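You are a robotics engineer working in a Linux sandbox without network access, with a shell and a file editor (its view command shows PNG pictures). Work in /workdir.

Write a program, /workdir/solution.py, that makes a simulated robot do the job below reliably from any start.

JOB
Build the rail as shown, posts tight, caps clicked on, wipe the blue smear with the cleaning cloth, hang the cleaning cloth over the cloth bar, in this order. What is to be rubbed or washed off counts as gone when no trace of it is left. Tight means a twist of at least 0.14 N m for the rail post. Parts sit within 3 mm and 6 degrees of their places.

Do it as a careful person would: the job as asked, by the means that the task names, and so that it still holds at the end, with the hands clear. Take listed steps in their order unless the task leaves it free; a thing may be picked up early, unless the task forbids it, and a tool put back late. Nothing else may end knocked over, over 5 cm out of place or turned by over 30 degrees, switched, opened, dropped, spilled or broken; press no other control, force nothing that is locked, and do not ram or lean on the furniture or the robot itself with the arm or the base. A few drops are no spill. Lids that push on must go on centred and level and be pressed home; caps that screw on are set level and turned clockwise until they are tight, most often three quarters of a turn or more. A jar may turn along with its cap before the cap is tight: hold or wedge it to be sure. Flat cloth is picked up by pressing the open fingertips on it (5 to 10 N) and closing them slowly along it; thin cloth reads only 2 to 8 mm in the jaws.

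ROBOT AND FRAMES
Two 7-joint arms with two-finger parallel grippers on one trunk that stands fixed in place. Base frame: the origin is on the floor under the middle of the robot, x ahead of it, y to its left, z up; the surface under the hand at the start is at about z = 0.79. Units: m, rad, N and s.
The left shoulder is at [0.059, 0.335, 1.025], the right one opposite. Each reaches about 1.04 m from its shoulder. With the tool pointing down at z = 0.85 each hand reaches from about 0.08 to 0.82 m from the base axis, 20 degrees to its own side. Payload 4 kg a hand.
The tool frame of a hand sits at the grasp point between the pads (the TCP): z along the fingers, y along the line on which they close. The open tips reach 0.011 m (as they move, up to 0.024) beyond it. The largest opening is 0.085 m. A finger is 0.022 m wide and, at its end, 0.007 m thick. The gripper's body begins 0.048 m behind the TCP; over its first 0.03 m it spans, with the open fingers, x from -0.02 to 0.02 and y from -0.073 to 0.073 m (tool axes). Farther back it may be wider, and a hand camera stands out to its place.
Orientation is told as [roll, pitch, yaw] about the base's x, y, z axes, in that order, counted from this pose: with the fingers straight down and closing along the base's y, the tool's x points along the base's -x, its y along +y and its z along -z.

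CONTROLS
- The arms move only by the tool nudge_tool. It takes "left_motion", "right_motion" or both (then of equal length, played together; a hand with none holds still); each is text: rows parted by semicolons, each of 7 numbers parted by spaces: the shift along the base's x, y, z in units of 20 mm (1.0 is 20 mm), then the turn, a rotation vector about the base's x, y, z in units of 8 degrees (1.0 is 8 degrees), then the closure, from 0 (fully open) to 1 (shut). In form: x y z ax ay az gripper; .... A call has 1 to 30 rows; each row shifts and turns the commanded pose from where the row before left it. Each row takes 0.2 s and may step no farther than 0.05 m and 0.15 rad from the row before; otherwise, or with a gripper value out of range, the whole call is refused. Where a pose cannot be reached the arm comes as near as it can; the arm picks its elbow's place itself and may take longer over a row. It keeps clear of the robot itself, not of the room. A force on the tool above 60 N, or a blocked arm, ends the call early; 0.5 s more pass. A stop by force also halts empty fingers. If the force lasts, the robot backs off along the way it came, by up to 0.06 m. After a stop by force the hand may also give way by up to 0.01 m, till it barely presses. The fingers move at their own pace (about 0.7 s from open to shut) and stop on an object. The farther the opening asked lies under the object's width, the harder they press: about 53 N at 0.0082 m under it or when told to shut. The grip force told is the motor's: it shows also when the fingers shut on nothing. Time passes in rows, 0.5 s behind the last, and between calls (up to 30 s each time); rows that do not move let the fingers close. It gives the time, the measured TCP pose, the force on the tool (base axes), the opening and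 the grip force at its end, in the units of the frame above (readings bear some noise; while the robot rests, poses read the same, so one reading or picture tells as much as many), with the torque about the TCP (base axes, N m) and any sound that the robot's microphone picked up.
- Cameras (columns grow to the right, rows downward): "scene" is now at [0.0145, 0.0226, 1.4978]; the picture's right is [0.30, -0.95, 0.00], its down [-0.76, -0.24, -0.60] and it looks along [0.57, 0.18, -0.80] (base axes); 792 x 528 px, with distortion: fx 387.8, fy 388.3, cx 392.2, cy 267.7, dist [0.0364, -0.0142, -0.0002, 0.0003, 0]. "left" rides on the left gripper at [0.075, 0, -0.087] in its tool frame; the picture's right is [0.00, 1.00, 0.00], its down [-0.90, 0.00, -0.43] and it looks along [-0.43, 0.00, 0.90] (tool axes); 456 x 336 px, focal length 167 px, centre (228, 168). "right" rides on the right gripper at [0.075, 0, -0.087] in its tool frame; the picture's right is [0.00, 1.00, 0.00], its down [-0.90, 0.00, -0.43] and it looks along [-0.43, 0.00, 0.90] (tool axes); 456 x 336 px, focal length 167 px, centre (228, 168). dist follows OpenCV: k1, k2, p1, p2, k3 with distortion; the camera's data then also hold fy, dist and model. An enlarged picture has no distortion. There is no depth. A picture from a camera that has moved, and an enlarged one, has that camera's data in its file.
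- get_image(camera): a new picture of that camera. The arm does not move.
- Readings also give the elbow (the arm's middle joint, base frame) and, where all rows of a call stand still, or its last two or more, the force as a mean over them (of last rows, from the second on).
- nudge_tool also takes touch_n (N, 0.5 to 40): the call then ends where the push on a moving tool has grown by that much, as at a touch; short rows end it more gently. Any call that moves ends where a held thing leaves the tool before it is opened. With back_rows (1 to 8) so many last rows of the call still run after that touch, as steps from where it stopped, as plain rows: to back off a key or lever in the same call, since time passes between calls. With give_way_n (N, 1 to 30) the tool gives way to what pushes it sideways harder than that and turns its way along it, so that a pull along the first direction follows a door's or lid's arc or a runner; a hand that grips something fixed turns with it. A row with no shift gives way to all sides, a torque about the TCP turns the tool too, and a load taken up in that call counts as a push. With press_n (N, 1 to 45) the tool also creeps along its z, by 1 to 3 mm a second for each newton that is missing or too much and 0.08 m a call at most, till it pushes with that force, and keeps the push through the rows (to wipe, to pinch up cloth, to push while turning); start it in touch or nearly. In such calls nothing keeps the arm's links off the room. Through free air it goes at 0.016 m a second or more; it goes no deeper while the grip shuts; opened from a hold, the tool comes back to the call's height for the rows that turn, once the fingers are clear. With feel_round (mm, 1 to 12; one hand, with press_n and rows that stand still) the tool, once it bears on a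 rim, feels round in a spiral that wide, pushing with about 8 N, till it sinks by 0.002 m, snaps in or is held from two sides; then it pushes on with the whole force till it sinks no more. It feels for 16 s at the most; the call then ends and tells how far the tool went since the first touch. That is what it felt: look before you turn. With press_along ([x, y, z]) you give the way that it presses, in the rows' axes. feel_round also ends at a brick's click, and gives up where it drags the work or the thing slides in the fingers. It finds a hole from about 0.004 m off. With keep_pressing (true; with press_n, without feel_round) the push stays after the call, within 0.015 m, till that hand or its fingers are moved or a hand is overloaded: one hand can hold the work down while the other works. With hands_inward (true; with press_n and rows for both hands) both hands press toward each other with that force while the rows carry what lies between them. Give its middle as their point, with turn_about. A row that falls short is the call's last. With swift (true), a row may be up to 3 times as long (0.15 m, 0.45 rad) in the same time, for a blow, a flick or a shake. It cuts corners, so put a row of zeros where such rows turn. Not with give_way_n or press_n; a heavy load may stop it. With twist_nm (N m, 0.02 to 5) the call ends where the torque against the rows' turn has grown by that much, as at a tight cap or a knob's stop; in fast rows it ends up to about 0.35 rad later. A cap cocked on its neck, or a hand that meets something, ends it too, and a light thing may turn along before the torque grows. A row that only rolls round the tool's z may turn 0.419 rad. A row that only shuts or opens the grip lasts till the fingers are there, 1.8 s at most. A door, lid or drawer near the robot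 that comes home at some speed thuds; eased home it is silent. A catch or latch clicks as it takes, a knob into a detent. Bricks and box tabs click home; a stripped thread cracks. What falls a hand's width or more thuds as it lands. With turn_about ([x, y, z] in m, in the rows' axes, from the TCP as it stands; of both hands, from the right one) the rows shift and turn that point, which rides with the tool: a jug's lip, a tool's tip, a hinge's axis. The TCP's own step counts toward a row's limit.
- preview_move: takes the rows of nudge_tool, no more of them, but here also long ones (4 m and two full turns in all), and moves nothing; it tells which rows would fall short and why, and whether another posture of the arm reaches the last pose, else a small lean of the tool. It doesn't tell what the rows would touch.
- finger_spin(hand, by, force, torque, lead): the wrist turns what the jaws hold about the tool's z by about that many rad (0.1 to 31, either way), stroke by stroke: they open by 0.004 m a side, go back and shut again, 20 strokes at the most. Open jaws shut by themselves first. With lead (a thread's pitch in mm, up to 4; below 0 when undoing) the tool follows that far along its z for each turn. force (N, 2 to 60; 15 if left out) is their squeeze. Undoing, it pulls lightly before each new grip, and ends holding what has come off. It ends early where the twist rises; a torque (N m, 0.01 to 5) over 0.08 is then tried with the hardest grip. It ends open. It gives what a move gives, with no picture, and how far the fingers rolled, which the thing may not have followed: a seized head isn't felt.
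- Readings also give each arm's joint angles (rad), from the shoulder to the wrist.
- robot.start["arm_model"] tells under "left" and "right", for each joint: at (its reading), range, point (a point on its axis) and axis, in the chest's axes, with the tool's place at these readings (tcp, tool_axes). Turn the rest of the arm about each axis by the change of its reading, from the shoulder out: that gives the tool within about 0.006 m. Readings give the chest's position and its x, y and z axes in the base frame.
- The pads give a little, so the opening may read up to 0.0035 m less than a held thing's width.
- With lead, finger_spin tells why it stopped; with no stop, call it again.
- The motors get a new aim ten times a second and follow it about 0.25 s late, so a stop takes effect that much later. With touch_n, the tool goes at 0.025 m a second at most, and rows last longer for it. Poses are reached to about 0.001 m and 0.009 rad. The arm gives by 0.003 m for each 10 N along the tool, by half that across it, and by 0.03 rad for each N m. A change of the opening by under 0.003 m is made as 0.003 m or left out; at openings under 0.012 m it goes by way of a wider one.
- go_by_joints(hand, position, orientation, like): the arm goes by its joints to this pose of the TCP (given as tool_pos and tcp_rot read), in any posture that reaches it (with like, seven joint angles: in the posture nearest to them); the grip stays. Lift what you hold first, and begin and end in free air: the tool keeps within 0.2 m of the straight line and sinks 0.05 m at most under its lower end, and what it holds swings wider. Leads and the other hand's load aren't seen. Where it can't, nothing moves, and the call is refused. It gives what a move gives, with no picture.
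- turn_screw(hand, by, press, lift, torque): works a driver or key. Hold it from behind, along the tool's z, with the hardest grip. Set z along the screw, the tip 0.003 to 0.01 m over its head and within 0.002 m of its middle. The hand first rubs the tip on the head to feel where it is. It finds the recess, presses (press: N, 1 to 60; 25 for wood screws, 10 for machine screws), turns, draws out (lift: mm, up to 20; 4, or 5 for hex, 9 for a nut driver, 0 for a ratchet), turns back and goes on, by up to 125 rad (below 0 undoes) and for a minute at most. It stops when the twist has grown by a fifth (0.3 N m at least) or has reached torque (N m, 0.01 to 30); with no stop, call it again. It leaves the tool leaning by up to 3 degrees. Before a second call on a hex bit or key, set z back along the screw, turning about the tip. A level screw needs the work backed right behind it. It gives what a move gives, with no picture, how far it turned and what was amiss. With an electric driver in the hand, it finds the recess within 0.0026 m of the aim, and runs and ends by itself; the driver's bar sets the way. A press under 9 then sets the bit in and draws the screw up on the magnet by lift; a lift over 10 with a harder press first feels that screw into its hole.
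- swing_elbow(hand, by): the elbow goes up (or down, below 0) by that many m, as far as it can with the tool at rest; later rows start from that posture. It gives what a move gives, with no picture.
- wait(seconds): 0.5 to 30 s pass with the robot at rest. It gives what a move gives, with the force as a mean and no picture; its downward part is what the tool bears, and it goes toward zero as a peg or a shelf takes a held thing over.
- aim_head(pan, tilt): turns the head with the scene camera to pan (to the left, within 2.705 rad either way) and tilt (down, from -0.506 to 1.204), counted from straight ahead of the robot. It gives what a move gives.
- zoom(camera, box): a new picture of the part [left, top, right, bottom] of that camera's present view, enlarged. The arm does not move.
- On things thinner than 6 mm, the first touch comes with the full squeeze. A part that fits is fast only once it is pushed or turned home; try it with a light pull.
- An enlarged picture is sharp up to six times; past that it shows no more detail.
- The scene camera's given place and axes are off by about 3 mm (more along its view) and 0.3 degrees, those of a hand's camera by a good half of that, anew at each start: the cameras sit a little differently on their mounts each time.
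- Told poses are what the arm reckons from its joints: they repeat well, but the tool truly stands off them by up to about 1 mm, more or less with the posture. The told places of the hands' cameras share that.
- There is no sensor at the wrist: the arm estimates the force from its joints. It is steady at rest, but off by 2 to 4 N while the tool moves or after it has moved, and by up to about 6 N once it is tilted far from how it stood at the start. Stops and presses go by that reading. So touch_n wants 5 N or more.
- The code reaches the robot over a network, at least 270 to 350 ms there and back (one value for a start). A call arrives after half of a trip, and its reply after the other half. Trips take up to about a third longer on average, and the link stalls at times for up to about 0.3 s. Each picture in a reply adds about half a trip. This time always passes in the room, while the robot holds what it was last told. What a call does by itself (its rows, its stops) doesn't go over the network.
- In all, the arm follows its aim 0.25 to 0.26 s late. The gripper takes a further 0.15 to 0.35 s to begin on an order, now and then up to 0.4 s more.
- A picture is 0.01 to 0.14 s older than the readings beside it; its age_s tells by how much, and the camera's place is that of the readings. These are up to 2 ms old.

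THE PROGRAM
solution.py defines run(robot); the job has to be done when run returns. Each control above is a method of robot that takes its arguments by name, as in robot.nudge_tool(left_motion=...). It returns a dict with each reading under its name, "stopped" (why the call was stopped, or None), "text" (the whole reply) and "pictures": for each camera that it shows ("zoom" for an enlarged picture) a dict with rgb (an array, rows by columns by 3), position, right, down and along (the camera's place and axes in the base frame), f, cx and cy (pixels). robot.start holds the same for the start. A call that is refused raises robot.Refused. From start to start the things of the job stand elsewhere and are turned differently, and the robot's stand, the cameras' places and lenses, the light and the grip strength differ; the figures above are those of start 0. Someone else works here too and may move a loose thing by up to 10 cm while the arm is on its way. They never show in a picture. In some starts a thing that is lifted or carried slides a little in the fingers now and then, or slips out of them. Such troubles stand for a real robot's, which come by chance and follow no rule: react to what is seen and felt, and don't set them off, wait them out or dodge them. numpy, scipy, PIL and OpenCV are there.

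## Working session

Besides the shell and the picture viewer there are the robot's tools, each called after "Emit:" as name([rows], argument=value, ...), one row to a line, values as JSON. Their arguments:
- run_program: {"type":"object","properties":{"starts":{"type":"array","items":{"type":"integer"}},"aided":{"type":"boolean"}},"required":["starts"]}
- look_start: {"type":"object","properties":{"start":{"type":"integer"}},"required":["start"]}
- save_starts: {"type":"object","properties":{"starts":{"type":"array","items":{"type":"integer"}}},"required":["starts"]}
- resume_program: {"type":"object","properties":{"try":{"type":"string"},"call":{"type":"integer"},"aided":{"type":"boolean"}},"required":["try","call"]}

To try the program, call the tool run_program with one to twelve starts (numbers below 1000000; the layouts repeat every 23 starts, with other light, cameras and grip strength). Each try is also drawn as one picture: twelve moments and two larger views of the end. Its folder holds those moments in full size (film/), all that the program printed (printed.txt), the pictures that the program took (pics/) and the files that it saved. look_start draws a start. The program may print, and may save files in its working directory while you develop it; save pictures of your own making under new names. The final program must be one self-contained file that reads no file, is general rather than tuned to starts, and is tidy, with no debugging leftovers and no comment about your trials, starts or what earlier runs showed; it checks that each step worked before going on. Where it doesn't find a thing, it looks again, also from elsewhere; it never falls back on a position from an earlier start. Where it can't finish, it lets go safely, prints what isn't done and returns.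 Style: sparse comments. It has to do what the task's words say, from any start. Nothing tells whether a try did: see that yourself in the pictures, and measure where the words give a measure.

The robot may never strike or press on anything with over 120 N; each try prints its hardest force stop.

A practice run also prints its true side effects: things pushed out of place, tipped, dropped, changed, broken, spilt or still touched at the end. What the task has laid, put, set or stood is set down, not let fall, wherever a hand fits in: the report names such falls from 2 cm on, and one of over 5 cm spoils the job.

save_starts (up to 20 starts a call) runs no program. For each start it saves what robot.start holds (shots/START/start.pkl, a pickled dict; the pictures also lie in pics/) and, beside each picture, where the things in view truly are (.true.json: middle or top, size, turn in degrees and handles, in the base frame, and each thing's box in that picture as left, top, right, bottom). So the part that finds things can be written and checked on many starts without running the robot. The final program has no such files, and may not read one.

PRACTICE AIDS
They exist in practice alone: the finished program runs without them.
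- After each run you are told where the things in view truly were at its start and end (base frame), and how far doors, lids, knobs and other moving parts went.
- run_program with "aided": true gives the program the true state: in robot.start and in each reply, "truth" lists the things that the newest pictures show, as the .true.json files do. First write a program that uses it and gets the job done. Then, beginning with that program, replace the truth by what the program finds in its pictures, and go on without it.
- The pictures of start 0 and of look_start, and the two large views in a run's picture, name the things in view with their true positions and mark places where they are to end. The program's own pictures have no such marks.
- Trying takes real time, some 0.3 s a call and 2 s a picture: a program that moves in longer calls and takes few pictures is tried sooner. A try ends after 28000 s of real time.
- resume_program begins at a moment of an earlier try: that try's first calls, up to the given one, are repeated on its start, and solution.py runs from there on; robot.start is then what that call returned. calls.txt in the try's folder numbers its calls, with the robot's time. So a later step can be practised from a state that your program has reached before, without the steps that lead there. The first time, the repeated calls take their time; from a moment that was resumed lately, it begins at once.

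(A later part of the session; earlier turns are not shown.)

Emit:
run_program(starts=[1,2,3,5,11,17])

```text
start 1: the program ran to its end; ended at 1211 s after 653 calls; force stops 0; side effects: none; picture: runs/020_start1/film.png
truly, at the start (base frame, m): rail foot middle [0.402, -0.063, 0.804], turned 94.0 degrees; cloth bar middle [0.321, 0.407, 0.814], turned -89.0 degrees; drip tray middle [0.385, 0.408, 0.807], turned -89.0 degrees; rail post middle [0.451, 0.34, 0.899], turned -89.0 degrees; end cap middle [0.497, 0.553, 0.802], turned -94.0 degrees; rail post middle [0.452, 0.27, 0.899], turned -89.0 degrees; end cap middle [0.494, 0.426, 0.803], turned -96.0 degrees; cleaning cloth middle [0.764, -0.401, 0.808], its own corners [[0.797, -0.413, 0.801], [0.784, -0.437, 0.812], [0.721, -0.425, 0.81], [0.714, -0.412, 0.798]], 15% lying open; blue smear middle [0.655, -0.385, 0.794], turned -90.0 degrees; parts board middle [0.391, 0.409, 0.801], turned -89.0 degrees
truly, at the end (base frame, m): rail foot middle [0.402, -0.064, 0.804], turned 94.0 degrees; cloth bar middle [0.402, -0.064, 0.99], turned -86.0 degrees; drip tray middle [0.402, -0.064, 0.807], turned 94.0 degrees; rail post middle [0.39, 0.122, 0.906], turned -115.0 degrees; end cap middle [0.39, 0.122, 1.005], turned 20.0 degrees; rail post middle [0.414, -0.249, 0.906], turned -132.0 degrees; end cap middle [0.414, -0.249, 1.005], turned 157.0 degrees; cleaning cloth middle [0.403, -0.1, 0.923], its own corners [[0.401, -0.071, 0.861], [0.395, -0.078, 0.82], [0.394, -0.143, 0.827], [0.424, -0.141, 0.861]], 6% lying open; blue smear middle [0.655, -0.385, 0.794], turned -90.0 degrees; parts board middle [0.391, 0.409, 0.801], turned -89.0 degrees; sponge middle [0.6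, 0.535, 0.806]
truly, parts that move: right mirror door turns from 0 (shut) to 105 (open) degrees: 0 at the start, 0 to 0 on the way, 0 at the end; top drawer slides from 0 (shut) to 420 (open) mm: 0 at the start, 0 to 0 on the way, 0 at the end; left cupboard door turns from 0 (shut) to 100 (open) degrees: 0 at the start, 0 to 0 on the way, 0 at the end; flip plug turns from 0 (shut) to 90 (open) degrees: 90 at the start, 90 to 90 on the way, 90 at the end; right cupboard door turns from 0 (shut) to 100 (open) degrees: 0 at the start, 0 to 0 on the way, 0 at the end; middle drawer slides from 0 (shut) to 420 (open) mm: 0 at the start, 0 to 0 on the way, 0 at the end; shower door slides from 0 (shut) to 680 (open) mm: 465 at the start, 465 to 465 on the way, 465 at the end; tap lever turns from 0 (shut) to 24 (open) degrees: -0 at the start, -0 to -0 on the way, -0 at the end
The rail is built, the smear is wiped off and the cloth hangs over the bar.

start 2: the program ran to its end; ended at 832 s after 405 calls; force stops 0; side effects: none; picture: runs/020_start2/film.png
truly, at the start (base frame, m): rail foot middle [0.417, -0.119, 0.804], turned -94.0 degrees; cloth bar middle [0.33, 0.36, 0.814], turned -90.0 degrees; drip tray middle [0.394, 0.36, 0.807], turned -90.0 degrees; rail post middle [0.458, 0.29, 0.899], turned -90.0 degrees; end cap middle [0.481, 0.452, 0.806], turned -4.0 degrees; rail post middle [0.458, 0.22, 0.899], turned -90.0 degrees; end cap middle [0.463, 0.174, 0.806], turned 149.0 degrees; cleaning cloth middle [0.764, -0.451, 0.808], its own corners [[0.797, -0.463, 0.801], [0.784, -0.487, 0.812], [0.721, -0.475, 0.81], [0.714, -0.462, 0.798]], 15% lying open; blue smear middle [0.655, -0.435, 0.794], turned -90.0 degrees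; parts board middle [0.4, 0.36, 0.801], turned -90.0 degrees
truly, at the end (base frame, m): rail foot middle [0.417, -0.119, 0.804], turned -94.0 degrees; cloth bar middle [0.417, -0.119, 0.99], turned -94.0 degrees; drip tray middle [0.418, -0.119, 0.807], turned 86.0 degrees; rail post middle [0.429, 0.067, 0.906], turned -122.0 degrees; end cap middle [0.429, 0.067, 1.005], turned -52.0 degrees; rail post middle [0.405, -0.305, 0.906], turned -168.0 degrees; end cap middle [0.405, -0.305, 1.005], turned 175.0 degrees; cleaning cloth middle [0.414, -0.157, 0.924], its own corners [[0.414, -0.121, 0.845], [0.41, -0.134, 0.836], [0.397, -0.202, 0.843], [0.426, -0.201, 0.846]], 6% lying open; blue smear middle [0.655, -0.435, 0.794], turned -90.0 degrees; parts board middle [0.4, 0.36, 0.801], turned -90.0 degrees; sponge middle [0.6, 0.485, 0.806]
truly, parts that move: right mirror door turns from 0 (shut) to 105 (open) degrees: 0 at the start, 0 to 0 on the way, 0 at the end; top drawer slides from 0 (shut) to 420 (open) mm: 0 at the start, 0 to 0 on the way, 0 at the end; flip plug turns from 0 (shut) to 90 (open) degrees: 90 at the start, 90 to 90 on the way, 90 at the end; right cupboard door turns from 0 (shut) to 100 (open) degrees: 0 at the start, 0 to 0 on the way, 0 at the end; middle drawer slides from 0 (shut) to 420 (open) mm: 0 at the start, 0 to 0 on the way, 0 at the end; left cupboard door turns from 0 (shut) to 100 (open) degrees: 0 at the start, 0 to 0 on the way, 0 at the end; tap lever turns from 0 (shut) to 24 (open) degrees: -0 at the start, -0 to -0 on the way, -0 at the end
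The rail is built, the smear is wiped off and the cloth hangs over the bar.

start 3: the program ran to its end; ended at 1061 s after 528 calls; force stops 0; side effects: none; picture: runs/020_start3/film.png
truly, at the start (base frame, m): rail foot middle [0.45, -0.102, 0.804], turned -71.0 degrees; cloth bar middle [0.388, 0.354, 0.814], turned -88.0 degrees; drip tray middle [0.452, 0.356, 0.807], turned -88.0 degrees; rail post middle [0.518, 0.288, 0.899], turned -88.0 degrees; end cap middle [0.559, 0.176, 0.806], turned 98.0 degrees; rail post middle [0.521, 0.218, 0.899], turned -88.0 degrees; end cap middle [0.562, 0.376, 0.803], turned -45.0 degrees; cleaning cloth middle [0.814, -0.451, 0.808], its own corners [[0.847, -0.463, 0.801], [0.834, -0.487, 0.812], [0.771, -0.475, 0.81], [0.764, -0.462, 0.798]], 15% lying open; blue smear middle [0.705, -0.435, 0.794], turned -90.0 degrees; parts board middle [0.458, 0.356, 0.801], turned -88.0 degrees
truly, at the end (base frame, m): rail foot middle [0.45, -0.102, 0.804], turned -71.0 degrees; cloth bar middle [0.45, -0.103, 0.99], turned -71.0 degrees; drip tray middle [0.45, -0.102, 0.807], turned 109.0 degrees; rail post middle [0.39, 0.074, 0.906], turned -116.0 degrees; end cap middle [0.51, -0.278, 1.005], turned 42.0 degrees; rail post middle [0.51, -0.278, 0.906], turned -158.0 degrees; end cap middle [0.39, 0.074, 1.005], turned -11.0 degrees; cleaning cloth middle [0.461, -0.139, 0.924], its own corners [[0.449, -0.111, 0.85], [0.447, -0.12, 0.831], [0.461, -0.184, 0.838], [0.493, -0.176, 0.852]], 6% lying open; blue smear middle [0.705, -0.435, 0.794], turned -90.0 degrees; parts board middle [0.458, 0.356, 0.801], turned -88.0 degrees; sponge middle [0.65, 0.485, 0.806]; right mirror door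 middle [0.917, -0.32, 1.499], turned to 0.0 degrees (shut 0.0, open 105.0)
truly, parts that move: right mirror door turns from 0 (shut) to 105 (open) degrees: 0 at the start, 0 to 0 on the way, 0 at the end; top drawer slides from 0 (shut) to 420 (open) mm: 0 at the start, 0 to 0 on the way, 0 at the end; middle drawer slides from 0 (shut) to 420 (open) mm: 0 at the start, 0 to 0 on the way, 0 at the end; flip plug turns from 0 (shut) to 90 (open) degrees: 90 at the start, 90 to 90 on the way, 90 at the end; right cupboard door turns from 0 (shut) to 100 (open) degrees: 0 at the start, 0 to 0 on the way, 0 at the end; shower door slides from 0 (shut) to 680 (open) mm: 465 at the start, 465 to 465 on the way, 465 at the end; left cupboard door turns from 0 (shut) to 100 (open) degrees: 0 at the start, 0 to 0 on the way, 0 at the end; tap lever turns from 0 (shut) to 24 (open) degrees: -0 at the start, -0 to -0 on the way, -0 at the end
Stopped: the cleaning cloth is not where it was. Not done: hang the cleaning cloth over the bar.

start 5: the program ran to its end; ended at 847 s after 411 calls; force stops 0; side effects: none; picture: runs/020_start5/film.png
truly, at the start (base frame, m): rail foot middle [0.457, -0.122, 0.804], turned 97.0 degrees; cloth bar middle [0.38, 0.36, 0.814], turned -90.0 degrees; drip tray middle [0.444, 0.36, 0.807], turned -90.0 degrees; rail post middle [0.508, 0.29, 0.899], turned -90.0 degrees; end cap middle [0.562, 0.321, 0.798], turned -141.0 degrees; rail post middle [0.508, 0.22, 0.899], turned -90.0 degrees; end cap middle [0.465, 0.192, 0.806], turned 167.0 degrees; cleaning cloth middle [0.814, -0.451, 0.808], its own corners [[0.847, -0.463, 0.801], [0.834, -0.487, 0.812], [0.771, -0.475, 0.81], [0.764, -0.462, 0.798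]], 15% lying open; blue smear middle [0.705, -0.435, 0.794], turned -90.0 degrees; parts board middle [0.45, 0.36, 0.801], turned -90.0 degrees
truly, at the end (base frame, m): rail foot middle [0.456, -0.122, 0.804], turned 97.0 degrees; cloth bar middle [0.457, -0.123, 0.99], turned -83.0 degrees; drip tray middle [0.457, -0.123, 0.807], turned 97.0 degrees; rail post middle [0.433, 0.062, 0.906], turned -126.0 degrees; end cap middle [0.433, 0.062, 1.005], turned -178.0 degrees; rail post middle [0.48, -0.307, 0.906], turned -170.0 degrees; end cap middle [0.48, -0.307, 1.005], turned 174.0 degrees; cleaning cloth middle [0.461, -0.158, 0.925], its own corners [[0.454, -0.129, 0.845], [0.45, -0.135, 0.836], [0.451, -0.207, 0.845], [0.484, -0.198, 0.845]], 6% lying open; blue smear middle [0.705, -0.435, 0.794], turned -90.0 degrees; parts board middle [0.45, 0.36, 0.801], turned -90.0 degrees; sponge middle [0.65, 0.485, 0.806]
truly, parts that move: right mirror door turns from 0 (shut) to 105 (open) degrees: 0 at the start, 0 to 0 on the way, 0 at the end; top drawer slides from 0 (shut) to 420 (open) mm: 0 at the start, 0 to 0 on the way, 0 at the end; middle drawer slides from 0 (shut) to 420 (open) mm: 0 at the start, 0 to 0 on the way, 0 at the end; flip plug turns from 0 (shut) to 90 (open) degrees: 90 at the start, 90 to 90 on the way, 90 at the end; right cupboard door turns from 0 (shut) to 100 (open) degrees: 0 at the start, 0 to 0 on the way, 0 at the end; left cupboard door turns from 0 (shut) to 100 (open) degrees: 0 at the start, 0 to 0 on the way, 0 at the end; tap lever turns from 0 (shut) to 24 (open) degrees: -0 at the start, -0 to -0 on the way, -0 at the end
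The rail is built, the smear is wiped off and the cloth hangs over the bar.

start 11: the program ran to its end; ended at 461 s after 371 calls; force stops 0; side effects: cr foot on the floor; cr board is still touched; cr post0 is still touched; picture: runs/020_start11/film.png
truly, at the start (base frame, m): rail foot middle [0.41, -0.157, 0.804], turned -79.0 degrees; cloth bar middle [0.317, 0.315, 0.814], turned -91.0 degrees; drip tray middle [0.381, 0.314, 0.807], turned -91.0 degrees; rail post middle [0.444, 0.243, 0.899], turned -91.0 degrees; end cap middle [0.492, 0.417, 0.803], turned -1.0 degrees; rail post middle [0.444, 0.173, 0.899], turned -91.0 degrees; end cap middle [0.452, 0.07, 0.798], turned -132.0 degrees; cleaning cloth middle [0.764, -0.501, 0.808], its own corners [[0.797, -0.513, 0.801], [0.784, -0.537, 0.812], [0.721, -0.525, 0.81], [0.714, -0.511, 0.798]], 15% lying open; blue smear middle [0.655, -0.485, 0.794], turned -90.0 degrees; parts board middle [0.387, 0.314, 0.801], turned -91.0 degrees
truly, at the end (base frame, m): rail foot middle [0.353, -0.56, 0.188], turned 84.0 degrees; cloth bar middle [0.214, 0.237, 0.006], turned 118.0 degrees; drip tray middle [0.389, 0.31, 0.83], turned -87.0 degrees; rail post middle [0.152, 0.409, 0.775], turned 64.0 degrees; end cap middle [0.632, 0.358, 0.802], turned -108.0 degrees; rail post middle [0.76, -0.094, 0.676], turned 1.0 degrees; end cap middle [0.438, -0.221, 0.798], turned 7.0 degrees; cleaning cloth middle [0.764, -0.501, 0.808], its own corners [[0.797, -0.513, 0.801], [0.784, -0.537, 0.812], [0.721, -0.525, 0.81], [0.714, -0.511, 0.798]], 15% lying open; blue smear middle [0.655, -0.485, 0.794], turned -90.0 degrees; right mirror door middle [0.867, -0.369, 1.499],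 turned to 0.0 degrees (shut 0.0, open 105.0); sponge middle [0.617, 0.429, 0.806]
truly, parts that move: right mirror door turns from 0 (shut) to 105 (open) degrees: 0 at the start, 0 to 0 on the way, 0 at the end; top drawer slides from 0 (shut) to 420 (open) mm: 0 at the start, 0 to 0 on the way, 0 at the end; flip plug turns from 0 (shut) to 90 (open) degrees: 90 at the start, 89.7 to 90 on the way, 89.7 at the end; right cupboard door turns from 0 (shut) to 100 (open) degrees: 0 at the start, 0 to 0 on the way, 0 at the end
Stopped: the left hand finds no free way. Not done: build the rail, wipe the blue smear, hang the cleaning cloth over the bar.

start 17: the program ran to its end; ended at 845 s after 420 calls; force stops 0; side effects: none; picture: runs/020_start17/film.png
truly, at the start (base frame, m): rail foot middle [0.513, 0.053, 0.804], turned -80.0 degrees; cloth bar middle [0.419, 0.508, 0.814], turned -88.0 degrees; drip tray middle [0.483, 0.509, 0.807], turned -88.0 degrees; rail post middle [0.549, 0.441, 0.899], turned -88.0 degrees; end cap middle [0.556, 0.61, 0.806], turned -68.0 degrees; rail post middle [0.551, 0.371, 0.899], turned -88.0 degrees; end cap middle [0.557, 0.5, 0.806], turned 62.0 degrees; cleaning cloth middle [0.864, -0.301, 0.808], its own corners [[0.897, -0.313, 0.801], [0.884, -0.337, 0.812], [0.821, -0.325, 0.81], [0.814, -0.311, 0.798]], 15% lying open; blue smear middle [0.755, -0.285, 0.794], turned -90.0 degrees; parts board middle [0.489, 0.51, 0.801], turned -88.0 degrees; leaflet middle [0.505, 0.945, 0.923], turned -90.0 degrees
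truly, at the end (base frame, m): rail foot middle [0.513, 0.053, 0.804], turned -80.0 degrees; cloth bar middle [0.513, 0.053, 0.99], turned 99.0 degrees; drip tray middle [0.514, 0.053, 0.807], turned 99.0 degrees; rail post middle [0.482, 0.237, 0.906], turned -110.0 degrees; end cap middle [0.482, 0.237, 1.005], turned -103.0 degrees; rail post middle [0.544, -0.13, 0.906], turned -138.0 degrees; end cap middle [0.544, -0.13, 1.005], turned -3.0 degrees; cleaning cloth middle [0.518, 0.022, 0.925], its own corners [[0.51, 0.053, 0.843], [0.505, 0.039, 0.838], [0.51, -0.027, 0.848], [0.542, -0.016, 0.843]], 6% lying open; parts board middle [0.489, 0.51, 0.801], turned -88.0 degrees
truly, parts that move: top drawer slides from 0 (shut) to 420 (open) mm: 0 at the start, 0 to 0 on the way, 0 at the end; middle drawer slides from 0 (shut) to 420 (open) mm: 0 at the start, 0 to 0 on the way, 0 at the end; flip plug turns from 0 (shut) to 90 (open) degrees: 90 at the start, 90 to 90 on the way, 90 at the end; right cupboard door turns from 0 (shut) to 100 (open) degrees: 0 at the start, 0 to 0 on the way, 0 at the end; tap lever turns from 0 (shut) to 24 (open) degrees: -0 at the start, -0 to -0 on the way, -0 at the end; right mirror door turns from 0 (shut) to 105 (open) degrees: 0 at the start, 0 to 0 on the way, 0 at the end
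The rail is built, the smear is wiped off and the cloth hangs over the bar.
```

```bash
cd /workdir; cat lg; grep -n "SETBACK" runs/020_start11/log.txt | cut -c1-170 | head -30
```

```text
#!/bin/bash
d=${1:-$(ls -d /workdir/runs/* | tail -1)}
cat $(find $d -name log.txt) | tr -d ",'" | sed 's/None \[\]//' | cut -c1-${2:-260}
17:[23 27s]  SETBACK the parts board is not to be seen
26:[35 41s]  SETBACK the parts board is not to be seen
38:[49 66s]  SETBACK the right hand finds no free way
103:[135 186s]  SETBACK the rail foot is not to be seen
112:[147 196s]  SETBACK the rail foot is not to be seen
121:[159 206s]  SETBACK the rail foot is not to be seen
130:[171 216s]  SETBACK the rail foot is not to be seen
139:[183 226s]  SETBACK the rail foot is not to be seen
170:[216 276s]  SETBACK the rail foot is not to be seen
179:[228 286s]  SETBACK the rail foot is not to be seen
188:[240 295s]  SETBACK the rail foot is not to be seen
197:[252 305s]  SETBACK the rail foot is not to be seen
206:[264 315s]  SETBACK the rail foot is not to be seen
241:[299 372s]  SETBACK the rail foot is not to be seen
255:[317 387s]  SETBACK the rail foot is not to be seen
264:[329 396s]  SETBACK the rail foot is not to be seen
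273:[341 406s]  SETBACK the rail foot is not to be seen
282:[353 416s]  SETBACK the rail foot is not to be seen
299:[366 443s]  SETBACK the left hand finds no free way
304:[368 450s]  SETBACK the left hand finds no free way
308:[369 454s]  SETBACK the left hand finds no free way
311:[370 458s] SETBACK the left hand finds no free way
```

View /workdir/runs/020_start11/film.png

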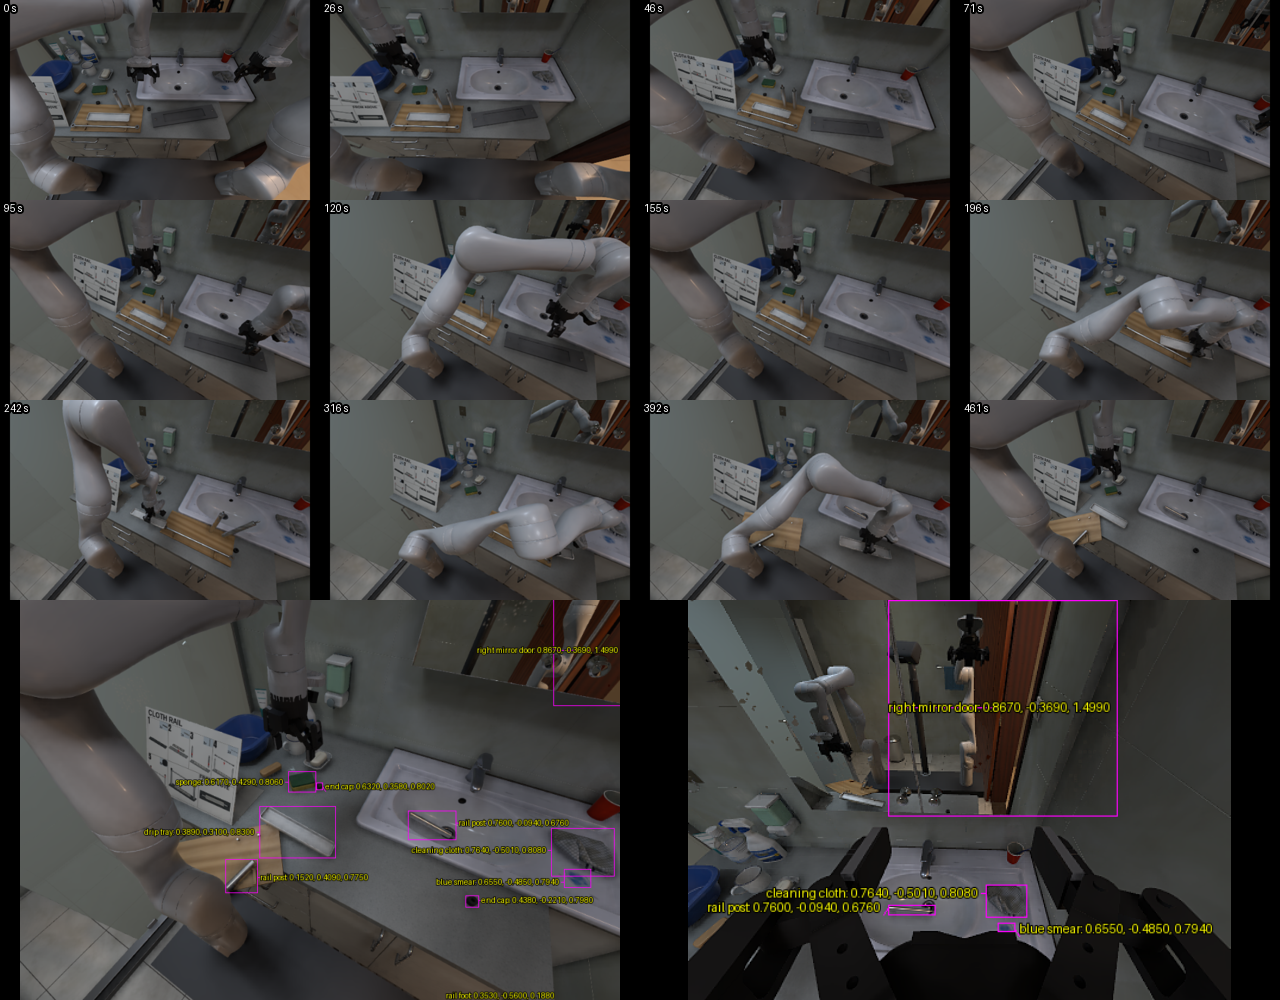

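```bash
cd /workdir; sed -n 1,110p runs/020_start11/log.txt | cut -c1-260
```

```text
[4 3s] ~ nudge r (465.7 -419.8 1130.7 yaw 180.0 tilt 179.8) F[ 0.5 -0.2  0. ] w0.0850 g0.0 q[ 0.5  0.3  1.   1.3 -0.3  1.6 -2.6] e[ 0.19 -0.27  1.42] 
[5 12s] ~ go_by r (419.2 -318.4 1130.0 yaw 2.6 tilt 179.8) F[0.6 0.1 0.2] w0.0850 g0.1 q[ 0.   0.1 -0.   1.5  0.   1.6  0. ] e[ 0.11 -0.34  1.44] {'hand': 'right', 'position': [0.419, -0.31825, 1.13], 'like': [0, 0.2, 0, 1.5, 0, 1.5, 0], 'orientation': [0.0, 0
[5 12s] park
[6 13s]  ~ nudge r (419.2 -318.4 1130.2 yaw 2.6 tilt 179.8) F[0.6 0.1 0.2] w0.0850 g0.0 q[ 0.   0.1 -0.   1.5  0.   1.6  0. ] e[ 0.11 -0.34  1.44] 
[7 17s]  ~ nudge r (479.0 -319.5 1555.1 yaw 3.0 tilt 106.1) F[3.1 2.4 1.4] w0.0850 g0.0 q[ 0.  -0.3  0.   1.1 -0.   1.   0. ] e[-0.05 -0.34  1.43] 
[8 18s] ~ nudge l (453.7 76.4 1130.1 yaw 180.0 tilt 179.9) F[ 0.6  0.2 -1.4] w0.0850 g0.1 q[ 0.4  0.4 -0.3  1.1  0.1  1.7  2.5] e[0.21 0.28 1.41] 
[9 26s] ~ go_by l (418.9 318.8 1129.6 yaw -2.7 tilt 179.9) F[ 0.6 -1.3  0.1] w0.0850 g0.2 q[0.  0.1 0.  1.5 0.  1.6 0. ] e[0.1  0.33 1.44] {'hand': 'left', 'position': [0.419, 0.31825, 1.13], 'like': [0, 0.2, 0, 1.5, 0, 1.5, 0], 'orientation': [0.0, 0.0, 3.095
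[9 26s] park
[10 27s]  ~ nudge l (418.9 317.3 1130.6 yaw -2.8 tilt 179.8) F[ 0.9 -1.2 -0.3] w0.0850 g0.0 q[0.  0.1 0.  1.5 0.  1.6 0. ] e[0.1  0.33 1.44] 
[10 27s] survey
[13 27s]  fit#0 find_flat rail foot v2 (415.0 -150.8 790.0 yaw -78.6 tilt 0.0) d=[-1.5  0.7  0. ] q=0.40
[15 27s]  fit#1 find_flat rail foot v2 (379.7 320.3 790.0 yaw -90.3 tilt 0.0) d=[-10.7   1.8   0. ] q=0.37
[17 27s]  fit#2 find_flat rail foot v2 (434.8 320.0 790.0 yaw -90.4 tilt 0.0) d=[-1.7 -0.5  0. ] q=0.42
[19 27s]  fit#3 find_flat parts board v2 (737.2 86.2 790.0 yaw -179.7 tilt 0.0) d=[-9.6  1.4 -0. ] q=0.39
[21 27s]  fit#4 find_flat parts board v2 (643.9 -24.7 790.0 yaw -89.7 tilt 0.0) d=[7.2 0.6 0. ] q=0.28
[23 27s]  fit#5 find_flat parts board v2 (628.9 -455.3 790.0 yaw -90.1 tilt 0.0) d=[-9.8 -0.   0. ] q=0.38
[23 27s]  SETBACK the parts board is not to be seen
[24 40s] ~ aim_h r (478.6 -319.7 1554.4 yaw 3.0 tilt 106.1) F[2.3 2.2 1. ] w0.0850 g0.1 q[ 0.  -0.3  0.   1.1 -0.   1.   0. ] e[-0.05 -0.34  1.43] {'pan': 0.3, 'tilt': 0.93}
[25 40s] park
[26 41s]  ~ nudge l (419.7 319.1 1129.4 yaw -2.7 tilt 179.7) F[ 0.7 -2.3  1.1] w0.0850 g0.0 q[ 0.   0.1  0.   1.5 -0.   1.6  0. ] e[0.1  0.33 1.44] 
[26 41s] survey
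[29 41s]  fit#6 find_flat rail foot v2 (412.8 -151.3 790.0 yaw -78.7 tilt 0.0) d=[-1.7  0.3  0. ] q=0.55
[31 41s]  fit#7 find_flat parts board v2 (742.8 85.1 790.0 yaw -179.7 tilt 0.0) d=[-1.9  0.4 -0. ] q=0.31
[33 41s]  fit#8 find_flat parts board v2 (633.3 -25.5 790.0 yaw -89.8 tilt 0.0) d=[-3.4  1.7 -0. ] q=0.26
[35 41s]  fit#9 find_flat parts board v2 (392.7 321.1 790.0 yaw -90.4 tilt 0.0) d=[ 3.9  0.4 -0. ] q=0.39
[35 41s]  SETBACK the parts board is not to be seen
[36 51s] ~ aim_h r (478.6 -319.7 1554.4 yaw 3.0 tilt 106.1) F[2.2 2.2 1. ] w0.0850 g0.1 q[ 0.  -0.3  0.   1.1 -0.   1.   0. ] e[-0.05 -0.34  1.43] {'pan': 0.1, 'tilt': 1.0}
[37 51s] park
[38 52s]  ~ nudge l (418.7 317.5 1130.8 yaw -2.8 tilt 179.6) F[ 0.7 -1.3  0.5] w0.0850 g0.0 q[0.  0.1 0.  1.5 0.  1.6 0. ] e[0.11 0.33 1.44] 
[38 52s] survey
[41 52s]  fit#10 find_flat rail foot v2 (415.5 -150.6 790.0 yaw -78.7 tilt 0.0) d=[-1.   0.9  0. ] q=0.37
[43 52s]  fit#11 find_flat rail foot v2 (380.6 321.9 790.0 yaw -90.3 tilt 0.0) d=[-9.9  1.4 -0. ] q=0.37
[45 52s]  fit#12 find_flat rail foot v2 (435.9 321.6 790.0 yaw -90.4 tilt 0.0) d=[-0.5  1.1 -0. ] q=0.42
[47 52s]  fit#13 find_flat parts board v2 (739.4 86.4 790.0 yaw -179.7 tilt 0.0) d=[-7.3  1.7 -0. ] q=0.43
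[47 52s]  park
[48 62s]   ~ nudge l (418.4 318.8 1129.9 yaw -2.7 tilt 179.7) F[1.1 0.3 1.5] w0.0850 g0.1 q[ 0.   0.1  0.   1.5 -0.   1.6  0. ] e[0.1  0.33 1.44] 
[49 66s]  ~ nudge r (418.5 -317.8 1129.7 yaw 2.3 tilt 179.6) F[-0.9  0.6  1.6] w0.0850 g0.0 q[ 0.   0.1 -0.   1.5 -0.   1.6  0. ] e[ 0.1  -0.34  1.44] 
[49 66s]  SETBACK the right hand finds no free way
[50 71s] ~ aim_h r (418.4 -317.9 1129.7 yaw 2.4 tilt 179.6) F[-1.4  0.9  1. ] w0.0850 g0.2 q[ 0.   0.1 -0.   1.5 -0.   1.6  0. ] e[ 0.1  -0.34  1.44] {'pan': 0.5, 'tilt': 0.85}
[51 71s] park
[52 73s]  ~ nudge r (419.7 -318.2 1130.4 yaw 2.9 tilt 179.8) F[-0.9  0.5  0.1] w0.0850 g0.0 q[ 0.   0.1 -0.   1.5  0.   1.6  0. ] e[ 0.11 -0.33  1.44] 
[53 76s]  ~ nudge r (479.4 -319.6 1555.3 yaw 1.6 tilt 105.8) F[2.1 1.3 1.5] w0.0850 g0.1 q[ 0.  -0.3  0.   1.1 -0.   1.   0. ] e[-0.05 -0.34  1.43] 
[53 76s] survey
[56 76s]  fit#14 find_flat rail foot v2 (412.4 -152.2 790.0 yaw -78.6 tilt 0.0) d=[-2.1  1.4  0. ] q=0.50
[58 76s]  fit#15 find_flat parts board v2 (391.9 326.1 790.0 yaw -90.4 tilt 0.0) d=[ 3.1  5.4 -0. ] q=0.31
[60 76s]  fit#16 find_flat parts board v2 (632.1 -26.7 790.0 yaw -89.8 tilt 0.0) d=[-2.7  0.5  0. ] q=0.26
[62 76s]  fit#17 find_flat parts board v2 (731.5 83.7 790.0 yaw -179.7 tilt 0.0) d=[-11.3   1.   -0. ] q=0.43
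[63 88s]  ~ nudge r (419.7 -318.7 1128.4 yaw 2.5 tilt 179.4) F[2.  0.6 1.8] w0.0850 g0.1 q[ 0.   0.1 -0.   1.5  0.   1.5  0. ] e[ 0.1  -0.33  1.44] 
[64 91s]  ~ nudge r (421.6 -200.7 1029.7 yaw -14.2 tilt 179.7) F[ 1.1 -0.6 -0.1] w0.0850 g0.1 q[ 0.2  0.2 -0.1  1.7  0.   1.3 -0.6] e[ 0.15 -0.31  1.44] 
[67 95s]  ~ nudge r (422.2 -200.9 919.8 yaw -77.0 tilt 179.7) F[-0.5  0.6  1.5] w0.0850 g0.0 q[ 0.4  0.3  0.1  1.9 -0.   0.9 -1.6] e[ 0.19 -0.28  1.42] 
[70 100s]  ~ nudge r (422.7 -200.8 920.8 yaw 20.1 tilt 179.7) F[ 0.2 -0.9  1.8] w0.0850 g0.2 q[ 0.1  0.4 -0.3  1.9  0.1  0.9 -0.1] e[ 0.2  -0.32  1.42] 
[73 105s]  ~ nudge r (422.9 -201.4 919.0 yaw 117.7 tilt 179.7) F[ 0.  -0.7  0.5] w0.0850 g0.1 q[-0.2  0.4 -0.7  1.9  0.3  1.   1.4] e[ 0.23 -0.37  1.41] 
[76 108s]  ~ nudge r (421.5 -200.8 1030.7 yaw 71.6 tilt 179.8) F[ 0.  -0.7  0.7] w0.0850 g0.2 q[-0.1  0.3 -0.6  1.7  0.1  1.3  0.8] e[ 0.16 -0.35  1.43] 
[78 108s]  fit_camera [[rail foot (412.4 -152.2 790.0 yaw -78.6 tilt 0.0)]] [0.002 0.002 0.002 0.004 0.004 0.004]
[78 108s]   -> [[(410.1 -156.1 790.0 yaw -78.9 tilt 0.0)] 0.8044] cpu 0.2
[78 108s]  park
[79 113s]   ~ nudge r (420.1 -318.8 1129.3 yaw 2.7 tilt 179.9) F[-0.8 -0.8 -0.1] w0.0850 g0.0 q[-0.2  0.1 -0.3  1.5  0.   1.6 -0. ] e[ 0.11 -0.35  1.44] 
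[80 116s]   ~ nudge r (478.5 -320.2 1555.8 yaw 2.1 tilt 105.8) F[2.7 2.5 1.1] w0.0850 g0.1 q[-0.3 -0.3 -0.1  1.1 -0.3  1.   0.2] e[-0.05 -0.3   1.43] 
[81 120s]  ~ nudge l (400.5 -107.9 1030.0 yaw -86.6 tilt 179.8) F[-0.3  0.3 -0.2] w0.0850 g0.0 q[ 0.7  0.7 -0.5  1.   0.3  1.5  0.4] e[0.26 0.17 1.36] 
[84 124s]  ~ nudge l (400.9 -105.7 919.8 yaw -149.5 tilt 179.7) F[ 0.  -1.   0.3] w0.0850 g0.0 q[ 0.6  0.8 -0.7  1.3  0.5  1.2  1.4] e[0.31 0.18 1.33] 
[87 130s]  ~ nudge l (400.7 -108.4 920.9 yaw -52.3 tilt 179.9) F[ 0.2 -0.6  0.8] w0.0850 g0.1 q[ 0.8  0.7 -0.3  1.3  0.2  1.2 -0.1] e[0.26 0.15 1.35] 
[90 135s]  ~ nudge l (400.6 -106.5 919.2 yaw 44.9 tilt 179.7) F[-0.2 -0.4 -0.5] w0.0850 g0.0 q[ 1.   0.7  0.2  1.3 -0.1  1.2 -1.6] e[0.21 0.11 1.35] 
[93 138s]  ~ nudge l (401.3 -107.0 1030.0 yaw -0.9 tilt 179.7) F[-0.6 -0.6 -1.4] w0.0850 g0.1 q[ 0.9  0.6 -0.   1.1  0.   1.5 -0.9] e[0.22 0.15 1.37] 
[95 138s]  fit_camera [[rail foot (410.1 -156.1 790.0 yaw -78.9 tilt 0.0)]] [0.002 0.002 0.002 0.004 0.004 0.004]
[95 138s]   -> [[(410.0 -156.7 790.0 yaw -78.9 tilt 0.0)] 0.7500] cpu 0.2
[95 138s]  park
[96 143s]   ~ nudge l (418.8 319.5 1130.6 yaw -2.6 tilt 179.8) F[ 0.  -0.5  0.5] w0.0850 g0.0 q[ 0.2  0.1  0.2  1.5 -0.   1.6  0. ] e[0.1  0.33 1.44] 
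[97 143s]  fit#18 survey parts board v1 (732.9 78.8 790.0 yaw -179.6 tilt 0.0) d=[ 1.4 -5.   0. ] q=0.12
[101 143s]  fit_camera [[rail foot (410.0 -156.7 790.0 yaw -78.9 tilt 0.0)] [parts board (732.9 78.8 790.0 yaw -179.6 tilt 0.0)]] [. . . .] [0.004 0.004 0.004 0.008 0.008 0.008]
[101 143s]   -> [[(410.1 -156.7 790.0 yaw -78.9 tilt 0.0) (732.8 78.8 790.0 yaw -179.6 tilt 0.0)] 0.5192] cpu 0.2
[105 143s] candidates drip tray [. . . .]
[105 143s]  -> [(382.4 316.1 795.0 yaw -90.6 tilt 1.0) q=0.41 (654.4 142.8 797.2 yaw -179.6 tilt 0.6) q=0.27 (375.5 81.7 799.1 yaw 179.8 tilt 0.5) q=0.27] cpu 1.1
[105 143s] candidates cloth bar [. . . .]
[105 143s]  -> [(340.7 -54.7 812.8 yaw -81.9 tilt 0.5) q=0.31 (343.4 313.3 814.6 yaw -98.8 tilt 0.2) q=0.28 (318.5 316.1 801.2 yaw -90.7 tilt 0.3) q=0.24 (325.7 207.1 800.1 yaw -47.2 tilt 0.2) q=0.24] cpu 2.6
[105 143s] candidates end cap [. . . .]
[105 143s]  -> [(451.8 70.7 801.7 yaw 0.0 tilt 0.5) q=0.83 (492.2 417.5 803.9 yaw 0.7 tilt 12.5) q=0.54 (638.3 -123.8 803.2 yaw -0.0 tilt 1.7) q=0.37 (594.9 225.3 800.2 yaw 0.0 tilt 0.8) q=0.25] cpu 0.6
[105 143s] candidates end cap [. . . .]
[105 143s]  -> [(492.2 417.5 803.9 yaw 0.7 tilt 12.5) q=0.54 (638.3 -123.8 803.2 yaw -0.0 tilt 1.7) q=0.37 (594.9 225.3 800.2 yaw 0.0 tilt 0.8) q=0.25] cpu 0.6
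[106 143s] blue 0.76143223 0.05616057642820381
[106 143s] locate drip tray
[106 143s]  inspect drip tray (382.4 316.1 795.0 yaw -90.6 tilt 1.0)
[109 157s]   ~ nudge l (381.9 315.6 1089.5 yaw -3.1 tilt 180.0) F[0.9 1.2 0. ] w0.0850 g0.0 q[ 0.2  0.   0.2  1.7 -0.   1.4  0. ] e[0.07 0.33 1.44] 
[112 161s]   ~ nudge l (174.4 436.2 1089.8 yaw 41.2 tilt 179.8) F[ 0.1  0.3 -0.7] w0.0850 g0.2 q[-0.1 -0.4  0.3  2.   0.2  1.5 -0.3] e[-0.12  0.32  1.41] 
[114 161s]   fit#23 recognise drip tray v6 (381.6 314.2 797.3 yaw -90.6 tilt 0.1) q=0.52
[114 161s]   -> True cpu 0.8
[114 161s] pick drip tray
[114 161s]  plan_grip left drip tray (381.6 314.2 797.3 yaw -90.6 tilt 0.1)
[114 161s]   -> [2.2024 (381.3 284.3 825.8 yaw -90.6 tilt 180.0)] cpu 0.5
[115 165s]  ~ nudge l (174.9 435.9 1089.8 yaw 41.0 tilt 179.6) F[ 0.   0.1 -0.4] w0.0705 g0.1 q[-0.1 -0.4  0.3  2.   0.2  1.5 -0.3] e[-0.12  0.32  1.41] 
[116 170s]  ~ nudge l (381.2 284.4 876.1 yaw -90.8 tilt 179.6) F[ 0.6 -1.4  0.2] w0.0705 g0.0 q[ 0.4  0.3  0.3  2.2 -0.1  0.7  1.6] e[0.18 0.29 1.43] 
[120 170s]  fit#24 pick drip tray v4 (381.7 314.6 797.3 yaw -90.6 tilt 0.1) d=[ 0.1  0.3 -0. ] q=0.49
[121 175s]  ~ nudge l (380.9 284.7 825.8 yaw -90.1 tilt 179.7) F[ 1.3 -0.5  1.2] w0.0705 g0.1 q[ 0.3  0.4  0.2  2.2 -0.2  0.5  1.6] e[0.23 0.28 1.41] {'touch_n': 9.0}
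[122 176s]  ~ nudge l (381.3 284.7 826.2 yaw -90.1 tilt 179.7) F[ 1.1 -0.6  1.3] w0.0705 g0.1 q[ 0.3  0.4  0.2  2.2 -0.2  0.5  1.6] e[0.22 0.28 1.41] 
[123 178s]  ~ nudge l (381.3 284.7 826.3 yaw -90.1 tilt 179.7) F[1.3 0.1 1. ] w0.0540 g19.7 q[ 0.3  0.4  0.2  2.2 -0.2  0.5  1.6] e[0.22 0.28 1.41] 
[124 180s]  ~ nudge l (381.9 284.5 861.4 yaw -90.1 tilt 179.7) F[ 0.2 -0.2 -1.2] w0.0540 g19.1 q[ 0.3  0.3  0.2  2.2 -0.1  0.6  1.6] e[0.19 0.29 1.42] 
[124 180s] insert drip tray
[125 186s]  ~ nudge l (415.3 -185.4 854.8 yaw -79.2 tilt 179.8) F[ 0.2 -0.1 -1. ] w0.0540 g18.9 q[ 1.1  0.9  0.3  1.  -0.2  1.2  0.6] e[0.22 0.04 1.28] 
[125 186s]  ! heard: thud
[128 186s]  fit#25 track_rail rail foot v1 (418.0 -155.1 790.0 yaw -78.6 tilt 0.0) d=[ 8.   1.6 -0. ] q=0.32
[131 186s]  fit#26 find_flat rail foot v2 (751.8 563.7 790.0 yaw -134.8 tilt 0.0) d=[-0.7  1.2 -0. ] q=0.20
[133 186s]  fit#27 find_flat rail foot v2 (635.8 727.3 790.0 yaw -8.4 tilt 0.0) d=[-0.7  0.8  0. ] q=0.22
[135 186s]  fit#28 find_flat rail foot v2 (514.4 322.3 790.0 yaw -134.2 tilt 0.0) d=[ 1.9 -2.2  0. ] q=0.38
[135 186s]  SETBACK the rail foot is not to be seen
[135 186s] recover
[136 194s]  ~ nudge l (416.3 -185.2 885.2 yaw -79.1 tilt 179.7) F[-0.1 -0.9 -1.8] w0.0540 g19.0 q[ 1.1  0.9  0.3  1.  -0.2  1.3  0.5] e[0.22 0.04 1.29] 
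[136 194s] insert drip tray
[137 196s]  ~ nudge l (415.5 -186.4 853.9 yaw -79.1 tilt 179.6) F[ 0.4 -1.3 -1. ] w0.0540 g18.9 q[ 1.1  0.9  0.3  1.  -0.2  1.2  0.5] e[0.22 0.04 1.28] 
[140 196s]  fit#29 track_rail rail foot v1 (418.2 -155.1 790.0 yaw -78.6 tilt 0.0) d=[ 8.1  1.6 -0. ] q=0.32
[143 196s]  fit#30 find_flat rail foot v2 (751.7 563.7 790.0 yaw -134.7 tilt 0.0) d=[-0.8  1.2  0. ] q=0.19
[145 196s]  fit#31 find_flat rail foot v2 (700.4 721.3 790.0 yaw -7.4 tilt 0.0) d=[7.9 2.8 0. ] q=0.19
```

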